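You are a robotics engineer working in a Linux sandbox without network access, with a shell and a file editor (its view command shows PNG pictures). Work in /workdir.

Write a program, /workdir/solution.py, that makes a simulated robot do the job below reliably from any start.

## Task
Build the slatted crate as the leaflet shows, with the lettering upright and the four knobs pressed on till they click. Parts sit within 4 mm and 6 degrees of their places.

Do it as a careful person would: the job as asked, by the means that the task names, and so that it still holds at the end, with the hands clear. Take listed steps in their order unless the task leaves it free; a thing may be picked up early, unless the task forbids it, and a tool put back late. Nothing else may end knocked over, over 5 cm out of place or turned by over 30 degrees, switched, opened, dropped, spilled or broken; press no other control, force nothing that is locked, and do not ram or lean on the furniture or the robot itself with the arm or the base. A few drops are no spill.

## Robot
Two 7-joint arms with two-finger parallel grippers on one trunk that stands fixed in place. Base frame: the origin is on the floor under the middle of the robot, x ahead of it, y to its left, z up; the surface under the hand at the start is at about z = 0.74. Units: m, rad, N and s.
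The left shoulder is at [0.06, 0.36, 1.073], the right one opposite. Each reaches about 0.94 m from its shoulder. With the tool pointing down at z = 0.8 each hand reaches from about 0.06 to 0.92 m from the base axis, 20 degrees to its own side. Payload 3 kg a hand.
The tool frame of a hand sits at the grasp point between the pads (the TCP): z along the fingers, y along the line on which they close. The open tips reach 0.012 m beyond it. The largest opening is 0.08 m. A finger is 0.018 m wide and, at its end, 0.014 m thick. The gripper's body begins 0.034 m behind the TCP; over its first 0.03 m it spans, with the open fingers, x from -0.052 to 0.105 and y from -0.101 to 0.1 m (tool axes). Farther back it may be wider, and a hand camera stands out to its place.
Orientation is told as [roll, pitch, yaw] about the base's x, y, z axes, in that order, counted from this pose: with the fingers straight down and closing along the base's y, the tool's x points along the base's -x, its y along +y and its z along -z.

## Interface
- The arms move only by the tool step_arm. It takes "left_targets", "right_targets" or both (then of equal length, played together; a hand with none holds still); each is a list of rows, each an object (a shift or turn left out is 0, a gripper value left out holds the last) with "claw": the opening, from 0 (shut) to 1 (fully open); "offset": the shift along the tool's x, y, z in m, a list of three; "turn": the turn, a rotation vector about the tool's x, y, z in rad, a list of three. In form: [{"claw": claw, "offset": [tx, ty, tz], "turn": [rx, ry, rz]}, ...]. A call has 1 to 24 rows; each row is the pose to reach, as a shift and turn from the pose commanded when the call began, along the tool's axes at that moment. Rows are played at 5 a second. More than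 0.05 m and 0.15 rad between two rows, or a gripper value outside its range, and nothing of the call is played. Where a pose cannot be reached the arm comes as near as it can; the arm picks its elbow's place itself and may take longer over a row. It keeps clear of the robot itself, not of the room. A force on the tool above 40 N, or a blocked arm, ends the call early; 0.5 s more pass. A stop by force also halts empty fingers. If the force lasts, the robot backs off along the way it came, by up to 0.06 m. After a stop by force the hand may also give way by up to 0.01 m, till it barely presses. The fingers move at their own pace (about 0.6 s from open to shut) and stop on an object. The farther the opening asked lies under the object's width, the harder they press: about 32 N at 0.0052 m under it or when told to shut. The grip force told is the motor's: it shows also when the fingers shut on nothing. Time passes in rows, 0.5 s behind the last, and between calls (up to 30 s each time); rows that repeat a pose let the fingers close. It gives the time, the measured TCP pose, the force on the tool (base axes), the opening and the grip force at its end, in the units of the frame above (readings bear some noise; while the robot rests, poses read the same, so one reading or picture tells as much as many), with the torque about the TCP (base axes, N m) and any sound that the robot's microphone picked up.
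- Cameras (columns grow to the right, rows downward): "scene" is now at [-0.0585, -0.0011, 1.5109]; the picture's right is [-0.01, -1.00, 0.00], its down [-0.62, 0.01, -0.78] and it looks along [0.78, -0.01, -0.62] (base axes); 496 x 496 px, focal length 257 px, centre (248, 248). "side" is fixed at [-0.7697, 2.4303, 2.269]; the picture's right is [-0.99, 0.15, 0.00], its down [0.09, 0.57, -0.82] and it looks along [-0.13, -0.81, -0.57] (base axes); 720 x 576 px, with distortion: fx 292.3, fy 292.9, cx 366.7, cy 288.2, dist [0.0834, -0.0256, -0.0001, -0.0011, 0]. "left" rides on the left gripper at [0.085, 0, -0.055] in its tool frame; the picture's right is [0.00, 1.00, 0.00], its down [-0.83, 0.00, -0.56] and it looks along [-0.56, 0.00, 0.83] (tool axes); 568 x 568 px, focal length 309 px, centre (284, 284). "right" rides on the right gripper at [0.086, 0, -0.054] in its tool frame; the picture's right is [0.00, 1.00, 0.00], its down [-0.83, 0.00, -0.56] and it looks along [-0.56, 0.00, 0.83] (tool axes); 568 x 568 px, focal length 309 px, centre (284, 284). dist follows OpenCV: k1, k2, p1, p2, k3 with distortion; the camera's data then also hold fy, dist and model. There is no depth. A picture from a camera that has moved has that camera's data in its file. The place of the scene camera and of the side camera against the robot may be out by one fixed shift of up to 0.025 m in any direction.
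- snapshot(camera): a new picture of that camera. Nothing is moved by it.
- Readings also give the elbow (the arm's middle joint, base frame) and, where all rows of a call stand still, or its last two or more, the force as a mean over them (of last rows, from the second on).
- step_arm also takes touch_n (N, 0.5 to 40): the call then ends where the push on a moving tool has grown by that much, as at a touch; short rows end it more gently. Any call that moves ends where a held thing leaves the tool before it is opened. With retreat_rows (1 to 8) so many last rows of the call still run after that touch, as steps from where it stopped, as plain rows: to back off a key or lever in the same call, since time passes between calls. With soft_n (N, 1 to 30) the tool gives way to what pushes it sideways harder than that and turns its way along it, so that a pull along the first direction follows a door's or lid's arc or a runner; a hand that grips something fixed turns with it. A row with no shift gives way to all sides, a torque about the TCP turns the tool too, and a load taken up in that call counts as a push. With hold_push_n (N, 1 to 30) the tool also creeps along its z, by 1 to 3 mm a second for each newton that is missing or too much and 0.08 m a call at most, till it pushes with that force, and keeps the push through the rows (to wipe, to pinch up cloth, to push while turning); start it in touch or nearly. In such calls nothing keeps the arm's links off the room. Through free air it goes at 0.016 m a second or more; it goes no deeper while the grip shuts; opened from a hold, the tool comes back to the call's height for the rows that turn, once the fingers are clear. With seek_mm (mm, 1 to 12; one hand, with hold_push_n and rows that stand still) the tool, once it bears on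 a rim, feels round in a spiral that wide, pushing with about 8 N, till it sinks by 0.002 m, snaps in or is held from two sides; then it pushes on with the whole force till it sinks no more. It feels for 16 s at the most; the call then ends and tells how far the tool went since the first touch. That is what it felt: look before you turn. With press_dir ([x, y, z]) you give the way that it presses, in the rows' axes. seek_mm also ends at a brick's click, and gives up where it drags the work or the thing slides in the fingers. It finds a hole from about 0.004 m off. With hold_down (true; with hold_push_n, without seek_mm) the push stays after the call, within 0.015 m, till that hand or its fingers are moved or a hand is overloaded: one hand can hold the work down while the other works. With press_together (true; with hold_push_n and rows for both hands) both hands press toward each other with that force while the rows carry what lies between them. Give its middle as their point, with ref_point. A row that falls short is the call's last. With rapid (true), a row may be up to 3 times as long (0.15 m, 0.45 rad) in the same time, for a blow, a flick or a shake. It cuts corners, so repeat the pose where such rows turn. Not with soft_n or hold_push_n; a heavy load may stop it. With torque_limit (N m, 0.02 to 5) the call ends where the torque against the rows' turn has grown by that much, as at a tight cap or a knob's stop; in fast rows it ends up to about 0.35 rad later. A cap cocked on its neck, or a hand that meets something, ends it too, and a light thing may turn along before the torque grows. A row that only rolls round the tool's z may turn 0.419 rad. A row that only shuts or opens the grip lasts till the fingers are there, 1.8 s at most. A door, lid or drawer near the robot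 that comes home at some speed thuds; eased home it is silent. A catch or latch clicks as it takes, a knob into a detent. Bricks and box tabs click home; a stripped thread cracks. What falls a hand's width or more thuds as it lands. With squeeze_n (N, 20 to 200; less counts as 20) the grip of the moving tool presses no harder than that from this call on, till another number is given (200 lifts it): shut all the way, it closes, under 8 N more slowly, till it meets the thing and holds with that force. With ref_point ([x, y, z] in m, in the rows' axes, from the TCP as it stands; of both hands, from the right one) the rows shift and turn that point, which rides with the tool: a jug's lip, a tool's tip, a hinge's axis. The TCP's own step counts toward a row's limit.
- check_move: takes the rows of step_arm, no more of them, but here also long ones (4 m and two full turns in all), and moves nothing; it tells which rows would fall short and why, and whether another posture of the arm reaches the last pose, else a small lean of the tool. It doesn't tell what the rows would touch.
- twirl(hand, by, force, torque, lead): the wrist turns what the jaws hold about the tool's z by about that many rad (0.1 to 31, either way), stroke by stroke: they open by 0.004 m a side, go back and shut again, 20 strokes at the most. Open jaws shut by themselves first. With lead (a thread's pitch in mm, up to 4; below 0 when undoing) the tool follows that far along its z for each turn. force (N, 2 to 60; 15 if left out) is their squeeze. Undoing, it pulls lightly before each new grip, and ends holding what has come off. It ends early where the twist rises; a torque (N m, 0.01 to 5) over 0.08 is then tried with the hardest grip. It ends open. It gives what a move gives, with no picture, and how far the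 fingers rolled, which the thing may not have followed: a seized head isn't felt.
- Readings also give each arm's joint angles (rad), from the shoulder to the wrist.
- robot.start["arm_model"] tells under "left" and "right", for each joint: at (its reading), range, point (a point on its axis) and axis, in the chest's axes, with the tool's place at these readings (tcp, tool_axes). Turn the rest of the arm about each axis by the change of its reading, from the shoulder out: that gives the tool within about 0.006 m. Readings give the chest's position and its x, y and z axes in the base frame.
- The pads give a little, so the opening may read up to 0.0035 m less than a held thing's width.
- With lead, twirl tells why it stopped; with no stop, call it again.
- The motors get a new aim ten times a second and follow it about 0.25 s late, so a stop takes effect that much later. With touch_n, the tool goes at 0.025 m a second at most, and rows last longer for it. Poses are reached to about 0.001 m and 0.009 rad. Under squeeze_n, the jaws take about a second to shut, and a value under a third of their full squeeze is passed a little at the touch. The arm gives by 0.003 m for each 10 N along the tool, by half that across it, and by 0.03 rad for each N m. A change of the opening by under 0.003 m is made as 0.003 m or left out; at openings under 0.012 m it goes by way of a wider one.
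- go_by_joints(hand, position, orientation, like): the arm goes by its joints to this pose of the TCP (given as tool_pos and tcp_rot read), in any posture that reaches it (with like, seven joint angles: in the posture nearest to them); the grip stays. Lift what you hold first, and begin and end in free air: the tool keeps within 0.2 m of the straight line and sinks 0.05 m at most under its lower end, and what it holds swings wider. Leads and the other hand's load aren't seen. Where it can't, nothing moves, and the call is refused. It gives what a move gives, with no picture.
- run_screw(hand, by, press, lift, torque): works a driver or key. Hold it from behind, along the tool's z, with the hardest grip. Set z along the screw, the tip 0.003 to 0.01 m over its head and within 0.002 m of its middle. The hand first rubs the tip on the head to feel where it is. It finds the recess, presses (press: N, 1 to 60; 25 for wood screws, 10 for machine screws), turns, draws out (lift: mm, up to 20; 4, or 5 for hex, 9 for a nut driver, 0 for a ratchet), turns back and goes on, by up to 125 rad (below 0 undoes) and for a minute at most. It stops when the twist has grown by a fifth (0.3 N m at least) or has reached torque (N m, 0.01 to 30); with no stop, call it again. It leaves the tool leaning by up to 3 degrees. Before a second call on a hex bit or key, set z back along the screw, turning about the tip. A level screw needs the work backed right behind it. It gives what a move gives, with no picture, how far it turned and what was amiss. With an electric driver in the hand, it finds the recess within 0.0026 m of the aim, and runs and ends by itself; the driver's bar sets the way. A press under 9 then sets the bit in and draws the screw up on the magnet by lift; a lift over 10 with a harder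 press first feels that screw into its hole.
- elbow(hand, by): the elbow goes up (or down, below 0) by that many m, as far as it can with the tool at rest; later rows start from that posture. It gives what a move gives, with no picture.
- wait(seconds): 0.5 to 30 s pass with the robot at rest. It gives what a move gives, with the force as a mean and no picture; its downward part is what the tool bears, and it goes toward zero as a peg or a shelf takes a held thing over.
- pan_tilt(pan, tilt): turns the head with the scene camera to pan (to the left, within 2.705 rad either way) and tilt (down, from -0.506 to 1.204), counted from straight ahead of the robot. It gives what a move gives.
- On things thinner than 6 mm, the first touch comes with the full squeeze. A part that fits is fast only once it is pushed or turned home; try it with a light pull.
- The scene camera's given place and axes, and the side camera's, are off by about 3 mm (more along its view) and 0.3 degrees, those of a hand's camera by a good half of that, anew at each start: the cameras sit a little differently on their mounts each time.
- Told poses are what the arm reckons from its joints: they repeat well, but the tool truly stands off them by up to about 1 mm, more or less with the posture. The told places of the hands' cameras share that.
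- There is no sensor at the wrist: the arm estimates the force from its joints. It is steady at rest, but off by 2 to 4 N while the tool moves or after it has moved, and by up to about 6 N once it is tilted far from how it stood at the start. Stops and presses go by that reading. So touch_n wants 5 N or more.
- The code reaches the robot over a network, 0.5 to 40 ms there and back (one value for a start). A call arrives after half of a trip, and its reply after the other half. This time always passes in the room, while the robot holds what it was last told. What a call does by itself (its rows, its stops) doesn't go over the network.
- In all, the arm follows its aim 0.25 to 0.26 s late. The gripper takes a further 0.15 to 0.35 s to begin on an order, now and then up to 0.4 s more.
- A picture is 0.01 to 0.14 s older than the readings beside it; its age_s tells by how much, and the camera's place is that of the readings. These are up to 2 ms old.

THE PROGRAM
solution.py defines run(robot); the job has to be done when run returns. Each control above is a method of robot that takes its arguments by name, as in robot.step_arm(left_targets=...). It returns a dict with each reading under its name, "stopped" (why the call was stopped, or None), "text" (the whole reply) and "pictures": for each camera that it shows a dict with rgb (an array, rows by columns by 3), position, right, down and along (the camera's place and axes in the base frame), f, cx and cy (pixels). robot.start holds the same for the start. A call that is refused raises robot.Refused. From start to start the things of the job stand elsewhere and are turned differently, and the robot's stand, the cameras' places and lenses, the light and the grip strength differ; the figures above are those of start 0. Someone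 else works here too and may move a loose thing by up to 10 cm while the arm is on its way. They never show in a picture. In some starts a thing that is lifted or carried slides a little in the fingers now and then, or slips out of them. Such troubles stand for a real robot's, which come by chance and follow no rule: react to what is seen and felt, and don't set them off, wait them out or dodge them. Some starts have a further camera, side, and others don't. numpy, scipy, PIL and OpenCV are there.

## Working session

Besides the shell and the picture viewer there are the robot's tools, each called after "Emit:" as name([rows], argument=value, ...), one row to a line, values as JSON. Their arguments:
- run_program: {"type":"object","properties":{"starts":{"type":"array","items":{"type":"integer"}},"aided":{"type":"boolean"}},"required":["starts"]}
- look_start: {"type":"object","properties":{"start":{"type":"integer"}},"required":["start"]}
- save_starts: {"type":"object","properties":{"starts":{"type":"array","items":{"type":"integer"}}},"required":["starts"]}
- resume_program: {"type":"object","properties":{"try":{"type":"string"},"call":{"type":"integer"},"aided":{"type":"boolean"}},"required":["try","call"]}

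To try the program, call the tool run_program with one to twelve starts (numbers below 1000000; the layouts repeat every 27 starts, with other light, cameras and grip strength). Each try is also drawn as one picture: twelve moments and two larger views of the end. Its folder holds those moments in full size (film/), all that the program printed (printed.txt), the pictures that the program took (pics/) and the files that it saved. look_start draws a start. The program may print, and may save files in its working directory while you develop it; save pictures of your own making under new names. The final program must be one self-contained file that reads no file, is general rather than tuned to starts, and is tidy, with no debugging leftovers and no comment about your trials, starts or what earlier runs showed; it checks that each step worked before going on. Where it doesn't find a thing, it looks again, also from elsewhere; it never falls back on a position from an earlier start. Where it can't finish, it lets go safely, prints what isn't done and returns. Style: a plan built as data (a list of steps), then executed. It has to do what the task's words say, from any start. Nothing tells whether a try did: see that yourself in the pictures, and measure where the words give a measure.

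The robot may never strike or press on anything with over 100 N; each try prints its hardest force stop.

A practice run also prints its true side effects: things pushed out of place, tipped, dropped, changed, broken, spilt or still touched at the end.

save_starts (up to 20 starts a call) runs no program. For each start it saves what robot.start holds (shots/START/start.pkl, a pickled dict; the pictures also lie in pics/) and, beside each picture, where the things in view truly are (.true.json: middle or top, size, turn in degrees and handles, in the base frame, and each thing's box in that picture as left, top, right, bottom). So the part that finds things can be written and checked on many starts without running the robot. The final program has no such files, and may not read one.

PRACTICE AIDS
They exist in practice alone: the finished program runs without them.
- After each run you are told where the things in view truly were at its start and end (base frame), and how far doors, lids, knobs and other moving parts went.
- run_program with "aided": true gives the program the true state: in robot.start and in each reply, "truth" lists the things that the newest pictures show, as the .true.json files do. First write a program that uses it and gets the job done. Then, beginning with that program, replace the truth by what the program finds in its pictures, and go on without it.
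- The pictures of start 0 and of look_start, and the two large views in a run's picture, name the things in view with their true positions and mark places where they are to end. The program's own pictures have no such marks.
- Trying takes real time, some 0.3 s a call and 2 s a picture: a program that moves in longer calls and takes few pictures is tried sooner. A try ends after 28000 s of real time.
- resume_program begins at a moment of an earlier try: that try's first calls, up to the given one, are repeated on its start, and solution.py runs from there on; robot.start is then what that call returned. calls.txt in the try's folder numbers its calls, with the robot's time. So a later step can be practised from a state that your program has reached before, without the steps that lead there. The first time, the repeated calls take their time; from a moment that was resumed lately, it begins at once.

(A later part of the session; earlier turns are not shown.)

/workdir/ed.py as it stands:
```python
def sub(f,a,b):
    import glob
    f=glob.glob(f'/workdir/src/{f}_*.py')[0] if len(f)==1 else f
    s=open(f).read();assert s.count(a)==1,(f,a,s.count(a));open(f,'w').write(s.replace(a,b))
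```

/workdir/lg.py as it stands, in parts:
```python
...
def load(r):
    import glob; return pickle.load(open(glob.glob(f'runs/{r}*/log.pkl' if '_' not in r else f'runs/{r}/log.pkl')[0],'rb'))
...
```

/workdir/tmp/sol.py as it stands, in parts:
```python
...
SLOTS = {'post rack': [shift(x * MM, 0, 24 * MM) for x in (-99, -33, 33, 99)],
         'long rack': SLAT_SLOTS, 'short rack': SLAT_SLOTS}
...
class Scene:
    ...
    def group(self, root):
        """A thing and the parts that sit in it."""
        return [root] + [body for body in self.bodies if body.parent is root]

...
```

```bash
cd /workdir && sed -n 300,600p src/f_skills.py
```

```text
        arm.move(raised(self.above(arm, pose @ arm.hold, arm.opening), -6 * MM), step=0.01)
        arm.move(raised(pose @ arm.hold, -0.5 * MM), step=0.004, touch_n=TOUCH)
        self.let_go(arm)
        part.pose = part.levelled(pose)
        self.withdraw(arm)

    def hand_over(self, giver, pose, grasp):
        taker, part = giver.other, giver.load
        self.travel(giver, pose @ giver.hold)
        self.fly(taker, pose @ grasp.pose @ shift(z=-0.12), grasp.opening)
        taker.move(pose @ grasp.pose @ shift(z=-0.06))
        views = [taker.look(), giver.look()]
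        self.measure_load(giver, views, play=slack((8, 2, 8), (12, 10, 1)))
        goal = part.world @ grasp.pose
        taker.move(goal @ shift(z=-0.05))
        try:
            self.close_on(taker, part, grasp, goal)
        except Trouble:
            taker.move(goal @ shift(z=-0.08))
            raise
        taker.carry(part, grasp)
        giver.load = None
        giver.set_fingers(giver.grasp.width + 18 * MM)
        giver.move(giver.aim @ shift(z=-0.09), step=0.012)

    # ---- choosing what to do: each of these gives an action for a part that is held so, or None

    def berths(self, kind, holder):
        sinks = SLIDES_HOME.get(kind, 0) * (holder.kind == 'floor')
        return [raised(place, sinks) @ spin for place in self.scene.vacant(holder, kind) for spin in spins(kind)]

    def can_fit(self, part, pose):
        """The way, if any, in which the part could go from that pose straight into the crate when its turn comes."""
        earlier = ['floor', *itertools.takewhile(lambda kind: kind != part.kind, PLACES)]
        built = [body for body in finished_crate(self.spot) if body.kind in earlier]
        relief = self.scene.relief([part, *(body for body in self.scene.bodies if body.kind in earlier)], built)
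        goals = [self.spot @ place for place in self.berths(part.kind, self.scene.floor)]
        return best_way(self.arms, Body(part.kind, pose), goals, relief)

    def into(self, holder, arm, part, grasp, hold, relief):
        places = self.berths(part.kind, holder)
        best = handiest(arm, hold, grasp.opening, [holder.pose @ place for place in places], relief)
        return None if best is None else partial(self.insert, arm, holder, places[best])

    def into_crate(self, arm, part, grasp, hold, relief):
        firm = grasp.cost <= FIRM and hold[2, 2] < -np.cos(42 * DEG)
        return self.into(self.scene.floor, arm, part, grasp, hold, relief) if firm else None

    def into_rack(self, arm, part, grasp, hold, relief):
        racks = self.scene.racks_for(part.kind)
        return self.into(racks[0], arm, part, grasp, hold, relief) if racks else None

    def free_spots(self, attitude, arm, part, grasp, hold, relief):
        reserved = finished_crate(self.spot) + [Body('floor', pose) for pose in sweep(self.scene.floor.pose, self.spot)]
        poses = resting_poses(arm, part, hold, attitude, self.scene.table, self.scene.relief([part], reserved))
        roomy = (pose for pose in poses[:400] if cramp(arm, pose @ hold, grasp.opening, relief, 1) < np.inf)
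        return list(itertools.islice(roomy, 40))

    def onto_table(self, arm, part, grasp, hold, relief):
        if part.kind in LOOSE and hold[2, 2] < -0.3:
            for pose in self.free_spots(UPRIGHT, arm, part, grasp, hold, relief):
                if cost_or_infinity(self.can_fit(part, part.levelled(pose))) < FIRM:
                    return partial(self.set_down, arm, pose)
        return None

    def onto_side(self, arm, *how):
        spots = self.free_spots(ON_SIDE, arm, *how)
        return partial(self.lay_aside, arm, spots) if spots else None

    def onto_head(self, arm, part, *how):
        spots = part.kind in LOOSE and self.free_spots(ON_HEAD, arm, part, *how)
        return partial(self.lay_aside, arm, spots) if spots else None

    def lay_aside(self, arm, spots):
        """Sets the load down at the first of the spots from which it can be got farther."""
        def promising(pose):
            part = Body(arm.load.kind, arm.load.levelled(pose))
            choices = [self.onto_side] if pose[2, 2] < -0.7 else [self.onto_table, self.to_other_hand]
            return self.way_for(part, choices)

        self.set_down(arm, next(filter(promising, spots[::2]), spots[0]))

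    def to_other_hand(self, giver, part, own, hold, relief):
        if part.kind == 'knob':
            return None
        bulk = cKDTree(apply(hold, np.vstack(hand_points(own.width + 18 * MM))))
        options = sorted((grasp for grasp in grasps(part.kind)[::2] if np.isinf(bulk.query(
            apply(grasp.pose, np.vstack(hand_points(grasp.opening))[::5]), distance_upper_bound=HAND_GAP)[0]).all()),
            key=lambda grasp: grasp.cost)
        for then, grasp in itertools.product((self.into_crate, self.into_rack, self.onto_table), options[:40]):
            pose = meeting_pose(giver, hold, grasp)
            if pose is not None and then(giver.other, part, grasp, grasp.held, relief):
                return partial(self.hand_over, giver, pose, grasp)
        return None

    def pass_on(self, arm, choices):
        """Does the first of the choices that is possible with the hand's load."""
        relief = self.relief()
        for choice in choices:
            action = choice(arm, arm.load, arm.grasp, arm.hold, relief)
            if action:
                return action()
        raise Trouble(f'there is no place for the {arm.load.kind}')

    def way_for(self, part, choices):
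        """A way to pick a part up so that the first possible one of the choices can follow, or None."""
        relief = self.relief(part)
        ways = list(ways_to_lift(self.arms, part, relief))
        return next((way for choice, way in itertools.product(choices, ways)
                     if choice(way.arm, part, way.grasp, way.grasp.held, relief)), None)

    def pick_for(self, part, choices):
        """Picks a part up for one of the choices. Tells whether there was a way."""
        way = self.way_for(part, choices)
        if way:
            self.pick_up(way)
        return bool(way)

    def fetch(self, parts, detours):
        """Picks up one of these like parts, if possible so that it can go straight into the crate."""
        scene, kind = self.scene, parts[0].kind
        for rack in {part.parent for part in parts} - {None}:
            self.slide(rack, rack_spot(scene, self.arms, rack, self.homes[rack]))
        goals = [scene.floor.pose @ place for place in self.berths(kind, scene.floor)]
        ways = [way for way in (best_way(self.arms, part, goals, self.relief(part)) for part in parts
                                if part.world[2, 2] > np.cos(20 * DEG)) if way]
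        if ways:
            racked = [way for way in ways if 'slat' in kind and way.part.parent]
            self.pick_up(max(racked, key=lambda way: norm(way.part.middle - way.arm.shoulder), default=cheapest(ways)))
            return True
        if (scene.floor.apart(scene.floor.pose, self.spot) > 20 * MM
                and any(part.world[2, 2] > 0.99 and self.can_fit(part, part.world) for part in parts)):
            self.pull_crate()
            return True
        if any(self.pick_for(part, detours) for part in parts):
            return True
        way = cheapest(self.shove_free(part) for part in parts if not part.parent)
        if way:
            self.shove(way)
        return bool(way) or any(self.make_way(thing, part) for part in parts if not part.parent
                                for thing in (*scene.racks, scene.floor))

    def make_way(self, thing, part):
        """Moves a rack or the crate away from a part that it hems in. Tells whether there was a way."""
        scene, group = self.scene, self.scene.group(thing)
        rating = room_giving(scene, self.arms, thing, part)
        if rating and len(group) == 1:
            way = Shover(self.arms, thing, scene.table, self.relief(thing)).first_stroke(rating, patience=10)
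            if way:
                self.shove(way)
            return bool(way)
        if rating:
            goals = slides_on_table(thing, slides(thing.pose, 0.13, 0.01, 0, 1), scene.table)
            costs = 100 * effort(thing.pose, goals) + [rating(goal) for goal in goals]
            goal = best_slide(thing, goals, costs, self.relief(*group), 6 * MM,
                              lambda pose: cost_or_infinity(way_to_slide(scene, self.arms, thing, pose)))
            return self.slide(thing, goal)
        return False

    # ---- the steps

    def survey(self):
        views = self.look_around()
        self.scene = scene = Scene()
        scene.table = Overview(views).table()
        for kind in FIXTURES + LOOSE:
            if not scene.discover(views, kind) and kind in FIXTURES:
                raise Trouble(f'the {kind} is not to be seen')
            if kind == 'floor':
                scene.calibrate(views)
        scene.calibrate(views)
        self.homes = {body: body.pose for body in scene.bodies}

    def make_room(self):
        """Chooses the crate's spot, and moves the parts that lie in its way or that it would hem in."""
        floor = self.scene.floor
        self.spot = work_spot(self.scene, self.arms)
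        track = Relief([Body('floor', pose) for pose in sweep(floor.pose, self.spot)], None)

        def take_next():
            for part in self.scene.loose():
                in_track = track.gap(part.skin, 15 * MM) < -CLEAR
                way = self.can_fit(part, part.pose)
                hemmed = track.gap(part.skin, 0.12) < -CLEAR and (not way or way.cost > FIRM)
                if (in_track or hemmed) and self.pick_for(part, [self.onto_table] + [self.onto_side] * int(in_track)):
                    return True
            return False

        for _ in range(MOVES):
            if not (self.loaded or take_next()):
                return
            self.pass_on(self.loaded, [self.onto_table, self.onto_side])

    def pull_crate(self):
        self.make_room()
        self.slide(self.scene.floor, self.spot)
        self.spot = self.scene.floor.pose

    def poke_out(self):
        """Parts that no hand can get at are pushed into the open with the last post."""
        scene, crate = self.scene, finished_crate(self.scene.floor.pose)

        def as_stick(part, arm, post, grasp, hold, _):
            stick = Stick(apply(inv(hold), post.shape.skin), grasp.width)
            way = grasp.cost < 0.7 and self.shove_free(part, [arm], stick, scene.relief([part, post], crate))
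            return partial(self.shove, way) if way else None

        for part, _ in itertools.product(scene.loose(), range(6)):
            posts = [post for post in scene.all('post') if post.parent is not scene.floor]
            relief = self.relief(part, *posts)
            if lifting_cost(self.arms, part, relief)(part.pose) < 9 or self.shove_free(part, relief=relief):
                continue
            if self.loaded or any(self.pick_for(post, [partial(as_stick, part)]) for post in posts):
                self.pass_on(self.loaded, [partial(as_stick, part), self.into_rack, self.into_crate])

    def put_racks_back(self):
        for rack, _ in itertools.product(self.scene.racks, range(4)):
            def rating(pose, home=self.homes[rack]):
                return 12 * straying(pose, home) if straying(pose, home) < 0.85 else np.inf

            if straying(rack.pose, self.homes[rack]) > 0.93:
                way = Shover(self.arms, rack, self.scene.table, self.relief(rack)).first_stroke(rating)
                if not way:
                    raise Trouble(f'the {rack.kind} cannot be pushed back')
                self.shove(way)

    def fit_part(self, kind, number):
        """Works on till that many parts of the kind sit in the crate."""
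        scene = self.scene
        detours = [self.into_rack, self.onto_table, self.to_other_hand, self.onto_side, self.onto_head]
        for _ in range(MOVES):
            spare = [part for part in scene.all(kind) if part.parent is not scene.floor]
            loose = [part for part in spare if not part.parent]
            racked = [part for part in spare if part.parent]
            if len(scene.all(kind)) - len(spare) >= number:
                return
            if self.loaded:
                self.pass_on(self.loaded, [self.into_crate] + detours)
            elif not spare:
                if not self.search(Body(kind, None)):
                    raise Trouble(f'no {kind} is to be seen')
            elif not any(self.fetch(parts, detours) for parts in (loose, racked) if parts):
                for part in loose:
                    self.lose(part)
                raise Trouble(f'no {kind} is within reach')
        raise Trouble(f'the {kind} is not in its place yet')

    def finish(self):
        for arm in self.arms:
            self.park(arm)

    def recover(self):
        """After a trouble: lifts the hands clear and looks for what has gone missing."""
        for arm in self.arms:
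            if arm.load and arm.opening < 0.45 * arm.grasp.width:
                self.lose(arm.load)
                arm.load = None
                arm.set_fingers(arm.grasp.opening)
            self.withdraw(arm)
        while self.missing:
            self.search(self.missing[0])
            del self.missing[0]

    def give_up(self):
        """Sets down what a hand holds and takes the hands away."""
        with suppress(Trouble):
            if self.loaded:
                self.pass_on(self.loaded, [self.into_rack, self.onto_table, self.onto_side])
        with suppress(Trouble):
            if self.loaded:
                self.loaded.move(at_height(self.loaded.aim, TABLE_Z), step=0.005, touch_n=TOUCH)
                self.let_go(self.loaded)
        for arm in self.arms:
            with suppress(Trouble):
                self.park(arm)
```

```bash
cd /workdir && python - <<'E'
from ed import sub
sub('c', "or [group[0].kind in SLOTS]", "or [float(group[0].kind in SLOTS)]")
E
sh mk.sh && python smoke.py && cat mk.sh smoke.py c2.py c3.py st.py && timeout 300 python c2.py 94 'post rack' | tail
```

```text
2393 solution.py
smoke ok to call 42
#!/bin/sh
cd /workdir; if [ "$1" = final ]; then cat src/[a-y]_*.py > solution.py; else cat src/[a-z]_*.py > solution.py; fi; python -m py_compile solution.py && wc -l solution.py
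# ideal robot + recorded pictures: catches plain coding errors early in a run
import sys,os,pickle,types,glob,numpy as np,cv2
sys.path.insert(0,'/workdir');os.chdir('/workdir')
from cs import pics
L,P=pics('018_start73');P={i:os.path.abspath(p) for i,p in P.items()}
m=types.ModuleType('m');exec(open('solution.py').read(),m.__dict__)
class End(BaseException): pass
class R:
    class Refused(Exception): pass
    start=L[0][2];i=0
    def nxt(s,name):
        s.i+=1
        if s.i>45 or L[s.i][0]!=name: raise End
        return L[s.i][2]
    def step_arm(s,**k): return s.nxt('step_arm')
    def snapshot(s,camera):
        r=s.nxt('snapshot')
        if camera not in r['pictures']: raise End
        return {'pictures':{camera:dict(r['pictures'][camera],rgb=cv2.imread(P[s.i])[:,:,::-1])}}
os.makedirs('tmp/smoke',exist_ok=True);os.chdir('tmp/smoke');r=R()
try: m.run(r)
except End: print('smoke ok to call',r.i)
# confirm cases: predicted pose, measured pose
from cs import *
r,kind=sys.argv[1:3];a,b=map(int,sys.argv[3:5]) if len(sys.argv)>3 else (0,9999);ims=[]
for c in cases(r):
    if c[1]=='confirm' and a<=c[0]<=b and kind in unpack(r,c,False)[1][2].kind:
        B,(S,V,p,*G),_=unpack(r,c);q=p.pose;ok=S.confirm(V,p,*G);f=lambda P:'%d,%d,%d°'%(*P[:2,3]*1e3,yaw_of(P)/DEG)
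        print(c[0],f(q),'->',f(p.pose),c[3],'%.2f'%S.likeness(V,S.group(p)),end=' | ')
        if not c[3] or a==b: ims+=[draw(v,S.group(p),S.bodies) for v in V]
if ims: mont(ims[:6],3,'tmp/a.png',(480,480))
print()
# timeline of a run
from cs import *
from lg import short
r=sys.argv[1];a,b=map(int,sys.argv[2:4]) if len(sys.argv)>2 else (0,9999)
f=lambda p:'%s(%d,%d,%d%s)'%(short(p.kind),*p.middle*1e3,'' if p.world[2,2]>.98 else ' %d°'%(np.arccos(np.clip(p.world[2,2],-1,1))/DEG))
last=None
for c in cases(r):
    if not a<=c[0]<=b or c[1] in('measure_load','check_seat','confirm') and c[3] not in('raised',False): continue
    B,args,_=unpack(r,c,False);L=set(map(f,B.scene.loose()))
    if c[1]=='locate' and not B.homes: continue
    print(c[0],short(args[1])+str(args[2]) if c[1]=='fit_part' else c[1][:7],f(args[2]) if c[1] in('confirm','track_down') else '','!' if c[3]=='raised' else '' if c[3] is None else '%.2f'%c[3],*(L-(last or set())),end=' | ');last=L
print()
# unexpected stops
from cs import *
for r in sys.argv[1:]:
    L=lg.load(rn(r))
    for i,(n,k,R) in enumerate(L):
        if n=='step_arm' and (R.get('stopped') and ('touch_n' not in k or 'left the' in R['stopped']) or 'refused' in R):
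            h='left' if 'left_targets' in k else 'right';print(r,i,h[0],len(k[h+'_targets']),np.round(np.array(R[h+'_tool_pos'])*1e3),np.round(np.array(R[h+'_tcp_rot'])/DEG),R['stopped'][:150])
34 796,-314,-86° -> 795,-314,-86° True 0.92 | 41 772,-347,-70° -> 775,-345,-73° True 0.90 | 43 775,-345,-73° -> 775,-345,-72° raised 0.47 | 
```

Emit:
run_program(starts=[94,83,84,81])

```text
start 94: the program ran to its end; ended at 964 s after 467 calls; force stops 0; side effects: none; picture: runs/022_start94/film.png
truly, at the start (base frame, m): slatted crate floor middle [0.715, 0.019, 0.752], turned -92.0 degrees; corner post middle [0.79, -0.215, 0.81], turned -87.0 degrees; corner post middle [0.794, -0.281, 0.81], turned -87.0 degrees; corner post middle [0.797, -0.347, 0.81], turned -87.0 degrees; corner post middle [0.801, -0.413, 0.81], turned -87.0 degrees; long plain slat middle [0.581, 0.353, 0.766], turned -96.0 degrees; long plain slat middle [0.619, 0.35, 0.766], turned -96.0 degrees; long green slat middle [0.657, 0.346, 0.766], turned -96.0 degrees; long green slat middle [0.695, 0.342, 0.766], turned -96.0 degrees; short plain slat middle [0.815, 0.364, 0.766], turned -74.0 degrees; short plain slat middle [0.852, 0.375, 0.766], turned -74.0 degrees; short green slat middle [0.888, 0.386, 0.766], turned -74.0 degrees; short green slat middle [0.925, 0.397, 0.766], turned -74.0 degrees; carrying bar middle [0.536, 0.009, 0.746], turned -84.0 degrees; carrying bar middle [0.681, -0.239, 0.746], turned -109.0 degrees; post knob middle [0.581, -0.312, 0.75], turned -64.0 degrees
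truly, at the end (base frame, m): slatted crate floor middle [0.637, -0.011, 0.752], turned -78.0 degrees; corner post middle [0.589, -0.132, 0.81], turned -78.0 degrees; corner post middle [0.543, 0.079, 0.81], turned -78.0 degrees; corner post middle [0.731, -0.101, 0.81], turned -77.0 degrees; corner post middle [0.685, 0.111, 0.81], turned 13.0 degrees; long plain slat middle [0.708, 0.005, 0.786], turned -78.0 degrees; long plain slat middle [0.566, -0.027, 0.786], turned -78.0 degrees; long green slat middle [0.566, -0.026, 0.83], turned -78.0 degrees; long green slat middle [0.708, 0.005, 0.83], turned -78.0 degrees; short plain slat middle [0.66, -0.116, 0.786], turned -168.0 degrees; short plain slat middle [0.614, 0.095, 0.786], turned 12.0 degrees; short green slat middle [0.661, -0.117, 0.83], turned 12.0 degrees; short green slat middle [0.614, 0.095, 0.83], turned -167.0 degrees; carrying bar middle [0.614, 0.094, 0.859], turned 12.0 degrees; carrying bar middle [0.661, -0.117, 0.859], turned -168.0 degrees; post knob middle [0.543, 0.079, 0.876], turned -51.0 degrees
fit bar 1: the bar is not where it was
fit bar 1: the bar is not where it was
The crate is built.

start 83: the program ran to its end; ended at 1311 s after 557 calls; force stops 0; side effects: none; picture: runs/022_start83/film.png
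truly, at the start (base frame, m): slatted crate floor middle [0.716, 0.139, 0.752], turned -84.0 degrees; corner post middle [0.796, -0.116, 0.81], turned -90.0 degrees; corner post middle [0.796, -0.182, 0.81], turned -90.0 degrees; corner post middle [0.796, -0.248, 0.81], turned -90.0 degrees; corner post middle [0.796, -0.314, 0.81], turned -90.0 degrees; long plain slat middle [0.586, 0.419, 0.766], turned -85.0 degrees; long plain slat middle [0.623, 0.423, 0.766], turned -85.0 degrees; long green slat middle [0.661, 0.426, 0.766], turned -85.0 degrees; long green slat middle [0.699, 0.429, 0.766], turned -85.0 degrees; short plain slat middle [0.824, 0.449, 0.766], turned -102.0 degrees; short plain slat middle [0.861, 0.44, 0.766], turned -102.0 degrees; short green slat middle [0.898, 0.432, 0.766], turned -102.0 degrees; short green slat middle [0.935, 0.424, 0.766], turned -102.0 degrees; carrying bar middle [0.579, -0.266, 0.746], turned 46.0 degrees; carrying bar middle [0.714, -0.148, 0.746], turned -102.0 degrees; post knob middle [0.561, 0.05, 0.75], turned -112.0 degrees
truly, at the end (base frame, m): slatted crate floor middle [0.606, 0.004, 0.752], turned -89.0 degrees; corner post middle [0.536, -0.106, 0.81], turned -89.0 degrees; corner post middle [0.682, -0.103, 0.81], turned -89.0 degrees; corner post middle [0.531, 0.11, 0.81], turned -89.0 degrees; corner post middle [0.677, 0.113, 0.81], turned -88.0 degrees; long plain slat middle [0.534, 0.002, 0.786], turned -89.0 degrees; long plain slat middle [0.68, 0.005, 0.786], turned -89.0 degrees; long green slat middle [0.533, 0.003, 0.83], turned -88.0 degrees; long green slat middle [0.68, 0.006, 0.83], turned -89.0 degrees; short plain slat middle [0.609, -0.104, 0.786], turned 1.0 degrees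; short plain slat middle [0.604, 0.112, 0.786], turned 1.0 degrees; short green slat middle [0.604, 0.111, 0.83], turned -179.0 degrees; short green slat middle [0.61, -0.104, 0.83], turned 1.0 degrees; carrying bar middle [0.608, -0.104, 0.859], turned 1.0 degrees; carrying bar middle [0.604, 0.111, 0.859], turned 1.0 degrees; post knob middle [0.682, -0.103, 0.876], turned -142.0 degrees
fit knob 3: the knob slipped out of the fingers
fit knob 3: the fingers met something on their way to the knob
fit knob 3: the knob slipped out of the fingers
fit knob 3: no knob is within reach
fit knob 3: no knob is within reach
fit knob 3: no knob is within reach
Not done: fit knob 3, fit knob 4, put the racks back

start 84: the program ran to its end; ended at 209 s after 83 calls; force stops 0; side effects: none; picture: runs/022_start84/film.png
truly, at the start (base frame, m): slatted crate floor middle [0.673, 0.097, 0.752], turned -178.0 degrees; corner post middle [0.797, -0.11, 0.81], turned -91.0 degrees; corner post middle [0.796, -0.176, 0.81], turned -91.0 degrees; corner post middle [0.795, -0.242, 0.81], turned -91.0 degrees; corner post middle [0.793, -0.308, 0.81], turned -91.0 degrees; long plain slat middle [0.583, 0.426, 0.766], turned -84.0 degrees; long plain slat middle [0.621, 0.429, 0.766], turned -84.0 degrees; long green slat middle [0.659, 0.433, 0.766], turned -84.0 degrees; long green slat middle [0.696, 0.437, 0.766], turned -84.0 degrees; short plain slat middle [0.832, 0.427, 0.766], turned -83.0 degrees; short plain slat middle [0.869, 0.431, 0.766], turned -83.0 degrees; short green slat middle [0.907, 0.436, 0.766], turned -83.0 degrees; short green slat middle [0.945, 0.441, 0.766], turned -83.0 degrees; carrying bar middle [0.653, -0.189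, 0.746], turned -101.0 degrees; carrying bar middle [0.719, -0.211, 0.746], turned -92.0 degrees; post knob middle [0.857, -0.216, 0.75], turned 45.0 degrees
truly, at the end (base frame, m): slatted crate floor middle [0.673, 0.097, 0.752], turned -178.0 degrees; corner post middle [0.781, -0.109, 0.81], turned -86.0 degrees; corner post middle [0.582, -0.084, 0.753], turned -88.0 degrees; corner post middle [0.789, -0.24, 0.81], turned -87.0 degrees; corner post middle [0.793, -0.306, 0.81], turned -86.0 degrees; long plain slat middle [0.583, 0.426, 0.766], turned -84.0 degrees; long plain slat middle [0.621, 0.429, 0.766], turned -84.0 degrees; long green slat middle [0.659, 0.433, 0.766], turned -84.0 degrees; long green slat middle [0.696, 0.437, 0.766], turned -84.0 degrees; short plain slat middle [0.832, 0.427, 0.766], turned -83.0 degrees; short plain slat middle [0.869, 0.431, 0.766], turned -83.0 degrees; short green slat middle [0.907, 0.436, 0.766], turned -83.0 degrees; short green slat middle [0.945, 0.441, 0.766], turned -83.0 degrees; carrying bar middle [0.653, -0.189, 0.746], turned -101.0 degrees; carrying bar middle [0.719, -0.211, 0.746], turned -92.0 degrees; post knob middle [0.612, -0.423, 0.75], turned -85.0 degrees
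fit post 1: the post is not seen in its place
fit post 1: the right hand has no free way
fit post 1: the right hand has no free way
fit post 1: the right hand has no free way
fit post 1: the right hand has no free way
fit post 1: the right hand has no free way
Not done: fit post 1, pull the crate within reach, fit post 2, fit post 3, push far parts into the open, fit post 4, fit long plain slat 1, fit long plain slat 2, fit short plain slat 1, fit short plain slat 2, fit long green slat 1, fit long green slat 2, fit short green slat 1, fit short green slat 2, fit bar 1, fit bar 2, fit knob 1, fit knob 2, fit knob 3, fit knob 4, put the racks back

start 81: the program ran to its end; ended at 869 s after 409 calls; force stops 0; side effects: none; picture: runs/022_start81/film.png
truly, at the start (base frame, m): slatted crate floor middle [0.729, 0.048, 0.752], turned -92.0 degrees; corner post middle [0.773, -0.152, 0.81], turned -89.0 degrees; corner post middle [0.774, -0.218, 0.81], turned -89.0 degrees; corner post middle [0.775, -0.284, 0.81], turned -89.0 degrees; corner post middle [0.775, -0.35, 0.81], turned -89.0 degrees; long plain slat middle [0.578, 0.348, 0.766], turned -101.0 degrees; long plain slat middle [0.615, 0.341, 0.766], turned -101.0 degrees; long green slat middle [0.653, 0.334, 0.766], turned -101.0 degrees; long green slat middle [0.69, 0.327, 0.766], turned -101.0 degrees; short plain slat middle [0.76, 0.385, 0.766], turned -85.0 degrees; short plain slat middle [0.797, 0.389, 0.766], turned -85.0 degrees; short green slat middle [0.835, 0.392, 0.766], turned -85.0 degrees; short green slat middle [0.873, 0.396, 0.766], turned -85.0 degrees; carrying bar middle [0.594, -0.412, 0.746], turned 42.0 degrees; carrying bar middle [0.661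, -0.202, 0.746], turned -92.0 degrees; post knob middle [0.596, 0.113, 0.75], turned -15.0 degrees
truly, at the end (base frame, m): slatted crate floor middle [0.617, -0.016, 0.752], turned -91.0 degrees; corner post middle [0.542, -0.123, 0.81], turned -91.0 degrees; corner post middle [0.689, -0.125, 0.81], turned -91.0 degrees; corner post middle [0.546, 0.094, 0.81], turned -91.0 degrees; corner post middle [0.693, 0.091, 0.81], turned -91.0 degrees; long plain slat middle [0.544, -0.015, 0.786], turned -91.0 degrees; long plain slat middle [0.69, -0.017, 0.786], turned -91.0 degrees; long green slat middle [0.544, -0.014, 0.83], turned -91.0 degrees; long green slat middle [0.691, -0.017, 0.83], turned -91.0 degrees; short plain slat middle [0.615, -0.124, 0.786], turned 179.0 degrees; short plain slat middle [0.619, 0.092, 0.786], turned -1.0 degrees; short green slat middle [0.615, -0.124, 0.83], turned -1.0 degrees; short green slat middle [0.62, 0.092, 0.83], turned -1.0 degrees; carrying bar middle [0.616, -0.124, 0.859], turned -1.0 degrees; carrying bar middle [0.619, 0.092, 0.859], turned 179.0 degrees; post knob middle [0.542, -0.123, 0.876], turned -76.0 degrees
The crate is built.
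```

```bash
cd /workdir; python st.py 83 84; python c3.py 83 400 600; python c3.py 84; python c3.py 94 300 420; cat cs.py lg.py | head -70
```

```text
83 435 r 24 [542.  80. 904.] [-0.  0. 89.] stopped in row 23 (right hand): the held thing left the tool; the commanded pose is now the measured one
83 481 r 20 [800. -94. 908.] [  0. -10.  31.] stopped in row 10 (right hand): the held thing left the tool; the commanded pose is now the measured one
410 k2   k(836,-155,750) k(546,-201,750) k(741,-410,750) | 427 k3  ! | 435 recover   | 452 track_d k(542,80,898) 0.84 | 452 k3  ! k(567,50,773) | 459 recover   | 474 track_d k(836,-155,750) 0.94 | 474 k3  ! k(836,-154,749) | 481 recover   | 496 track_d k(799,-93,899) 0.93 | 496 k3  ! k(947,-226,750 178°) | 496 recover   | 514 track_d k(567,50,773) 0.75 | 526 track_d k(947,-226,750 178°) 0.95 k(567,50,774) | 526 k3  ! k(947,-225,751 178°) | 526 recover   | 544 track_d k(567,50,774) 0.84 | 556 track_d k(947,-225,751 178°) 0.95 k(567,50,773) | 556 k3  ! k(947,-225,751 178°) | 
18 make_ro   k(710,-61,750) k(611,-422,750) b(653,-188,745) b(719,-210,746) k(857,-216,750) k(566,-246,750) | 31 p1  ! k(624,-324,750) | 48 check_s  ! | 48 recover   | 63 track_d p(567,21,809) 0.90 | 63 p1  ! p(582,-83,753 89°) | 71 recover   | 73 p1  ! | 73 recover   | 75 p1  ! | 75 recover   | 77 p1  ! | 77 recover   | 79 p1  ! | 
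308 sgs2   b(723,574,746) k(598,-375,750) k(581,-312,750) k(936,-285,750) b(681,-239,745) k(606,-234,750) | 328 b1  ! | 333 recover   b(713,590,745) | 335 b1  ! | 337 confirm b(713,590,745) 0.00 | 337 recover   | 350 track_d b(713,590,745) 0.83 | 350 b1   b(684,635,746) | 367 b2   | 384 k1   | 400 k2   | 417 k3   | 
# recorded cases
from load import *
import lg,io,os
from functools import lru_cache
def rn(r): return os.path.basename(sorted(glob.glob(f'/workdir/runs/*_start{r}'))[-1]) if '_' not in str(r) else r
@lru_cache(None)
def cases(r): return pickle.load(open(f'runs/{rn(r)}/cases.pkl','rb'))
@lru_cache(None)
def pics(r):
    L=lg.load(rn(r));P=sorted((f for f in glob.glob(f'runs/{rn(r)}/pics/*.png') if not os.path.basename(f).startswith('000')),key=lambda f:int(os.path.basename(f).split('_')[0]))
    return L,dict(zip([i for i,l in enumerate(L) if l[0]=='snapshot'],P))
def unpack(r,c,views=True):
    class U(pickle.Unpickler):
        def persistent_load(s,p):
            if p[0]=='class': return getattr(sol,p[1])
            if p[0]=='view' and views:
                v=View.__new__(View);todo.append((v,p));return v
    todo=[];out=U(io.BytesIO(c[2])).load()
    for v,p in todo:
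        L,P=pics(r);cam=L[p[1]][1]['camera']
        v.__init__(dict(L[p[1]][2]['pictures'][cam],rgb=cv2.imread(P[p[1]])[:,:,::-1]),*p[2:]);v.index=p[1]
    return out
def case(r,name,at=0): return unpack(r,next(c for c in cases(r) if c[1]==name and c[0]>=at))
if __name__=='__main__':
    # rebuild cases.pkl of a run by replaying its own program
    import rp,types
    r=rn(sys.argv[1]);src=open(f'runs/{r}/solution.py').read().split('_plain_run = run')[0]+open('src/z_debug.py').read()
    m=types.ModuleType('m');exec(src,m.__dict__);R=rp.Replay(r);R.pics=[os.path.abspath(p) for p in pics(r)[1].values()];os.makedirs('tmp/rb'+r,exist_ok=True);os.chdir('tmp/rb'+r)
    try: m.run(R)
    except rp.End as e: print(e)
    os.system(f'cp cases.pkl /workdir/runs/{r}/')
import pickle,sys,numpy as np
np.set_printoptions(precision=1,suppress=True,linewidth=200)
def load(r):
    import glob; return pickle.load(open(glob.glob(f'runs/{r}*/log.pkl' if '_' not in r else f'runs/{r}/log.pkl')[0],'rb'))
def short(n): return ''.join(w[0] for w in n.split())
if __name__=='__main__':
    L=load(sys.argv[1]);a,b=int(sys.argv[2]),int(sys.argv[3]);prev={}
    for i,(n,k,r) in enumerate(L):
        T=r.get('truth',[]);cur={(short(t['name']),tuple(t['centre']),t['yaw'],t['tilt']) for t in T}
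        ch=[c for c in cur if c not in prev]; prev.update({c:1 for c in cur})
        if not a<=i<=b: continue
        if n=='snapshot': print(i,'snap',k['camera']);continue
        if 'refused' in r: print(i,r);continue
        h='left' if 'left_targets' in k else 'right'
        print(i,'%.0f'%r['t'],h[0],len(k.get(h+'_targets',[])),k.get('touch_n',''),np.array(r[h+'_tool_pos'])*1e3,'F',np.round(r[h+'_force']),'w%.1f'%(r[h+'_grip_width']*1e3),(r['stopped'] or '')[:int(sys.argv[4]) if len(sys.argv)>4 else 25],*['%s%s%d/%d'%(c[0],[round(x*1e3) for x in c[1]],c[2],c[3]) for c in ch[:3]],*[f'{x}={r[x]}' for x in r if 'sound' in x])
```

View /workdir/runs/022_start83/film.png

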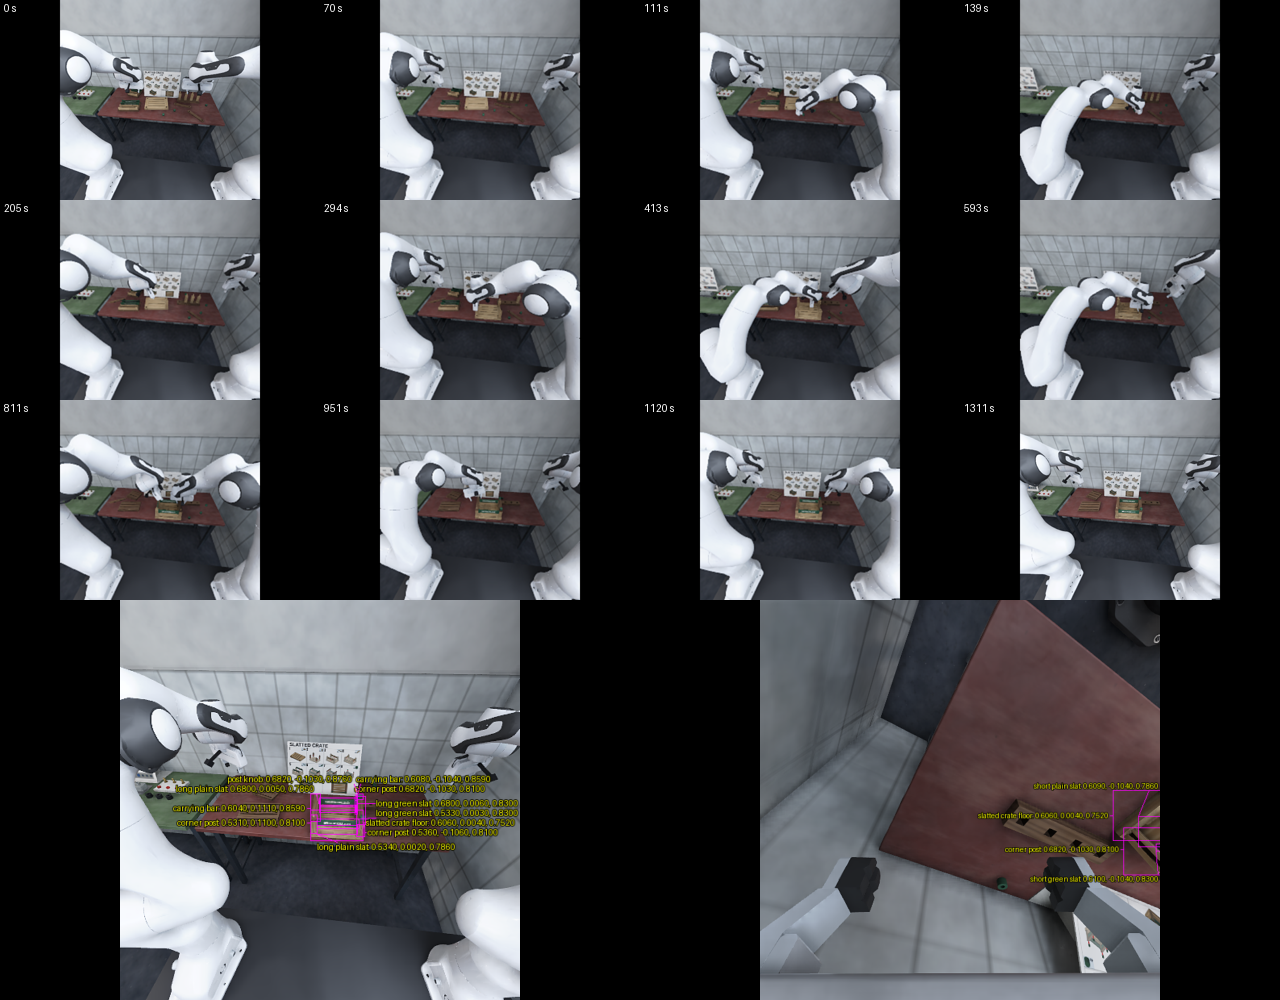

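```bash
cd /workdir && python lg.py 022_start83 427 437 60; python lg.py 022_start83 452 460 60;  python lg.py 022_start83 474 483 60; python lg.py 022_start84 31 83 40; for r in runs/0{18,19,20,21,22}_*; do python st.py $(basename $r) 2>/dev/null | grep "left the" | cut -c1-110; done
```

```text
427 913 r 4  [ 533.5 -103.1  909. ] F [-0.  1. -1.] w42.1 
428 917 l 18  [ 660.6  499.9 1019.4] F [ 1. -3. -1.] w80.0 
429 922 r 21  [ 741.6 -411.1  799.5] F [0. 1. 0.] w42.1 
430 snap right
431 923 r 3  [ 741.3 -411.6  778.5] F [-1.  2.  1.] w42.1 
432 925 r 6 7 [ 741.6 -410.4  755.3] F [ 0. -0.  2.] w42.1 
433 926 r 3  [ 741.6 -410.4  755.4] F [ 0. -0.  2.] w23.0 
434 928 r 6  [ 742.  -410.8  783.7] F [-1.  1. -1.] w23.0 
435 933 r 24  [542.4  80.5 904. ] F [-1.  1.  1.] w0.0 stopped in row 23 (right hand): the held thing left the tool
436 934 l 2  [ 660.4  500.  1019.5] F [ 1. -2. -1.] w80.0 
437 936 r 3  [542.3  80.4 903.9] F [-1.  1.  1.] w42.1 
452 snap left
453 994 l 24  [654.2 398.9 992.6] F [ 2. -1. -1.] w80.0 
454 996 l 10  [ 660.5  500.3 1019.4] F [ 1. -2. -2.] w80.0 
455 1002 r 24  [ 828.5 -170.1  833.7] F [-1. -0. -0.] w42.1 
456 1004 r 5  [ 835.9 -155.8  824.6] F [-0.  0.  1.] w42.1 
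457 snap right
458 1005 r 3  [ 837.  -155.5  805.1] F [-2. -0.  2.] w42.1 
459 1008 r 11 7 [ 843.  -151.3  777.5] F [-1.  0. -0.] w42.1 stopped in row 11 (right hand): the arm was blocked (forearm
460 1008 l 2  [ 659.9  500.3 1019.7] F [ 0. -0. -2.] w80.0 
474 snap right
475 1053 r 18  [ 836.4 -155.3  811.8] F [-1.  1.  1.] w42.1 
476 snap right
477 1054 r 3  [ 835.5 -154.8  791.9] F [-1.  1.  2.] w42.1 
478 1056 r 8 7 [ 835.6 -154.6  759. ] F [-0.  2.  1.] w42.1 
479 1057 r 3  [ 835.7 -154.5  759.1] F [-0.  2. -0.] w23.0 
480 1059 r 6  [ 836.3 -154.7  786.9] F [ 1.  2. -1.] w23.0 
481 1062 r 20  [799.7 -93.5 908.2] F [-1.  1.  1.] w0.0 stopped in row 10 (right hand): the held thing left the tool
482 1063 l 2  [ 659.9  500.3 1019.6] F [ 1. -1. -1.] w80.0 
483 1064 r 3  [799.7 -93.7 908.1] F [-1.  1.  1.] w41.6 
31 90 r 4  [ 624.6 -324.7  784.8] F [ 1.  0. -1.] w41.7 
32 93 r 7  [ 624.7 -324.7  901.1] F [-0.  0. -1.] w41.7 
33 96 r 12  [ 796.3 -176.   891.3] F [-0. -1.  0.] w44.7 
34 snap right
35 97 r 3  [ 796.4 -177.   870.6] F [ 1. -1.  1.] w44.7 
36 99 r 6 7 [ 796.3 -176.8  847.4] F [-2.  0.  2.] w44.7 
37 100 r 3  [ 796.3 -176.8  847.5] F [-1.  1.  2.] w25.6 
38 102 r 6  [ 795.8 -176.1  875.4] F [ 0. -0. -1.] w25.2 
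39 106 r 14  [568.5  21.8 880.3] F [-0. -0.  0.] w24.6 
40 109 l 16  [488.4 161.3 988. ] F [ 1.  1. -1.] w80.0 
41 snap left
42 snap right
43 118 r 3  [568.4  19.8 891.5] F [ 1.  0. -2.] w24.6 
44 120 r 9 7 [568.7  19.8 864.1] F [-0. -1.  1.] w24.8 stopped in row 9 (right hand): the force
45 122 r 3  [568.7  19.8 864.1] F [-0. -1.  1.] w43.8 
46 123 r 3  [568.7  19.4 876.3] F [-1.  0. -2.] w43.8 
47 snap right
48 snap left
49 124 l 2  [488.4 161.4 988. ] F [ 1.  2. -1.] w80.0 
50 125 r 2  [568.7  19.4 876.4] F [-1.  0. -2.] w43.8 
51 130 r 20  [ 660.  -500.1 1019.9] F [ 0. -0.  0.] w79.8 
52 135 l 23  [556.3  14.9 931.3] F [-1.  1.  0.] w80.0 
53 snap left
54 138 l 13  [657.6  73.8 893.8] F [ 0.  1. -1.] w80.0 
55 snap left
56 142 l 17  [568.2 125.4 894.2] F [-0.  0. -0.] w80.0 
57 snap left
58 148 l 24  [477.9 -31.  893.4] F [ 1.  1. -1.] w80.0 
59 149 l 3  [477.5 -31.  893.6] F [ 2.  0. -1.] w80.0 
60 snap left
61 154 l 24  [584.9 -30.5 893.2] F [-0.  1.  0.] w80.0 
62 159 l 19  [658.1 -30.5 893.5] F [-0.  2.  0.] w80.0 
63 snap left
64 177 l 24  [659.2 385.6 993.3] F [-0.  1. -0.] w80.0 
65 179 l 10  [ 660.7  499.6 1020.4] F [ 1. -0. -0.] w80.0 
66 184 r 18  [582.7 -97.2 805.5] F [-1. -1.  0.] w43.8 
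67 snap right
68 185 r 3  [582.  -97.7 783.8] F [ 0. -0.  1.] w43.8 
69 187 r 7 7 [582.3 -97.4 754.2] F [-0.  1.  1.] w43.8 
70 189 r 3  [582.3 -97.4 754.2] F [-0.  1.  2.] w26.0 
71 190 r 6  [582.3 -97.8 781.9] F [ 0. -0. -2.] w26.0 
72 192 l 2  [ 660.7  499.7 1020.4] F [-0.  0.  0.] w80.0 
73 193 r 2  [582.3 -97.8 781.8] F [ 0. -0. -2.] w26.0 
74 194 l 2  [ 660.7  499.7 1020.4] F [-1.  0.  0.] w80.0 
75 195 r 2  [582.3 -97.8 781.8] F [ 0. -0. -2.] w26.0 
76 196 l 2  [ 660.7  499.7 1020.5] F [-0.  0.  0.] w80.0 
77 197 r 2  [582.3 -97.8 781.8] F [ 0. -1. -2.] w26.0 
78 198 l 2  [ 660.7  499.7 1020.4] F [-0.  0.  0.] w80.0 
79 199 r 2  [582.3 -97.8 781.8] F [ 0. -0. -2.] w26.0 
80 202 r 10 7 [582.7 -97.8 754.2] F [ 1. -0.  2.] w26.0 stopped in row 8 (right hand): the force
81 204 r 3  [582.7 -97.8 754.2] F [ 1. -0.  2.] w43.9 
82 205 r 2  [582.7 -97.7 764. ] F [ 1. -0. -1.] w43.9 
83 208 r 17  [ 659.4 -501.3 1018. ] F [ 2.  0. -0.] w80.0 
018_start50 322 r 23 [ 721. -330.  878.] [ 0. -0. 91.] stopped in row 6 (right hand): the held thing left the 
020_start101 249 l 24 [726. 368. 868.] [  0.  10. -76.] stopped in row 4 (left hand): the held thing left the 
020_start82 271 r 24 [ 654. -323.  842.] [-0. -0. 84.] stopped in row 4 (right hand): the held thing left the 
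020_start83 263 l 21 [759. 493. 893.] [-0. 10. 48.] stopped in row 5 (left hand): the held thing left the tool
022_start83 435 r 24 [542.  80. 904.] [-0.  0. 89.] stopped in row 23 (right hand): the held thing left the to
022_start83 481 r 20 [800. -94. 908.] [  0. -10.  31.] stopped in row 10 (right hand): the held thing left the
```

```bash
cd /workdir && python - <<'E'
import lg,numpy as np
L=lg.load('022_start83')
for i in (455,456,458,459,461,475,478): print(i,L[i][0],L[i][2].get('stopped'),L[i][2]['right_joint angles'],L[i][2]['right_elbow'],np.round(np.array(L[i][2]['right_tcp_rot'])*57.3))
for i in (435,436,481,482): print(L[i][2].get('heard'))
print([ (i,l[0]) for i,l in enumerate(L) if l[0] not in('step_arm','snapshot')])
L=lg.load('022_start84')
for i in range(38,52): print(i,L[i][2].get('heard'),end=';')
E
cat c4.py; python c4.py 84 42
```

```text
455 step_arm None [0.26, 0.934, -0.016, 1.347, -0.115, 0.569, -2.69] [0.353, -0.283, 1.195] [ -2.  17. 173.]
456 step_arm None [0.26, 0.986, 0.005, 1.279, -0.148, 0.576, -2.772] [0.3591, -0.2802, 1.1791] [  -0.   18. -180.]
458 step_arm None [0.262, 1.028, 0.003, 1.253, -0.154, 0.56, -2.758] [0.3631, -0.279, 1.1651] [ -0.  18. 180.]
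459 step_arm stopped in row 11 (right hand): the arm was blocked (forearm on something outside); the commanded pose is now the measured one [0.264, 1.11, 0.003, 1.189, -0.168, 0.52, -2.74] [0.3691, -0.276, 1.139] [ -1.  19. 180.]
461 step_arm None [0.253, 0.993, 0.019, 1.253, -0.176, 0.578, -2.744] [0.3591, -0.2808, 1.177] [ -0.  19. 180.]
475 step_arm None [0.398, 1.07, -0.218, 1.145, 0.297, 0.742, -0.276] [0.358, -0.254, 1.154] [ -0. -12.  22.]
478 step_arm None [0.377, 1.203, -0.201, 1.025, 0.293, 0.764, -0.255] [0.3672, -0.2561, 1.1112] [  0. -10.  22.]
thud
None
thud
None
[(0, 'start')]
38 None;39 None;40 None;41 None;42 None;43 None;44 None;45 None;46 None;47 None;48 None;49 None;50 None;51 None;# measure_load cases
from cs import *
r=sys.argv[1];ims=[]
for at in map(int,sys.argv[2:]):
    B,(b,arm,V,*A),kw=case(r,'measure_load',at)
    g0=to_twist(arm.grip.pose);B.measure_load(arm,V,*A,**kw);g=to_twist(arm.grip.pose);f=lambda g:np.r_[g[:3]/MM,g[3:]/DEG].round(1)
    print(at,f(g0),f(g),'L%.2f'%B.scene.likeness(V,[arm.load]),A and (A[0].pose[:2,3]/MM,yaw_of(A[0].pose)/DEG,'%.2f'%B.scene.likeness(V,B.scene.group(A[0]))), f(to_twist(arm.grasp.held@DOWN)))
    ims+=[draw(v,[arm.load]+(B.scene.group(A[0]) if A and arm.load.kind!='knob' else []),B.scene.bodies,3,arm.load.kind=='knob') for v in V]
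mont(ims,3,'tmp/a.png',(480,480))
42 [-0.   0.   0.4  0.  -0.   0. ] [-1.6 -0.2 16.7  1.6  0.9 -0.8] L0.44 (array([673.8,  97.3]), np.float64(1.5969799958775261), '0.93') [ 0.  0. 83.  0.  0.  0.]
```

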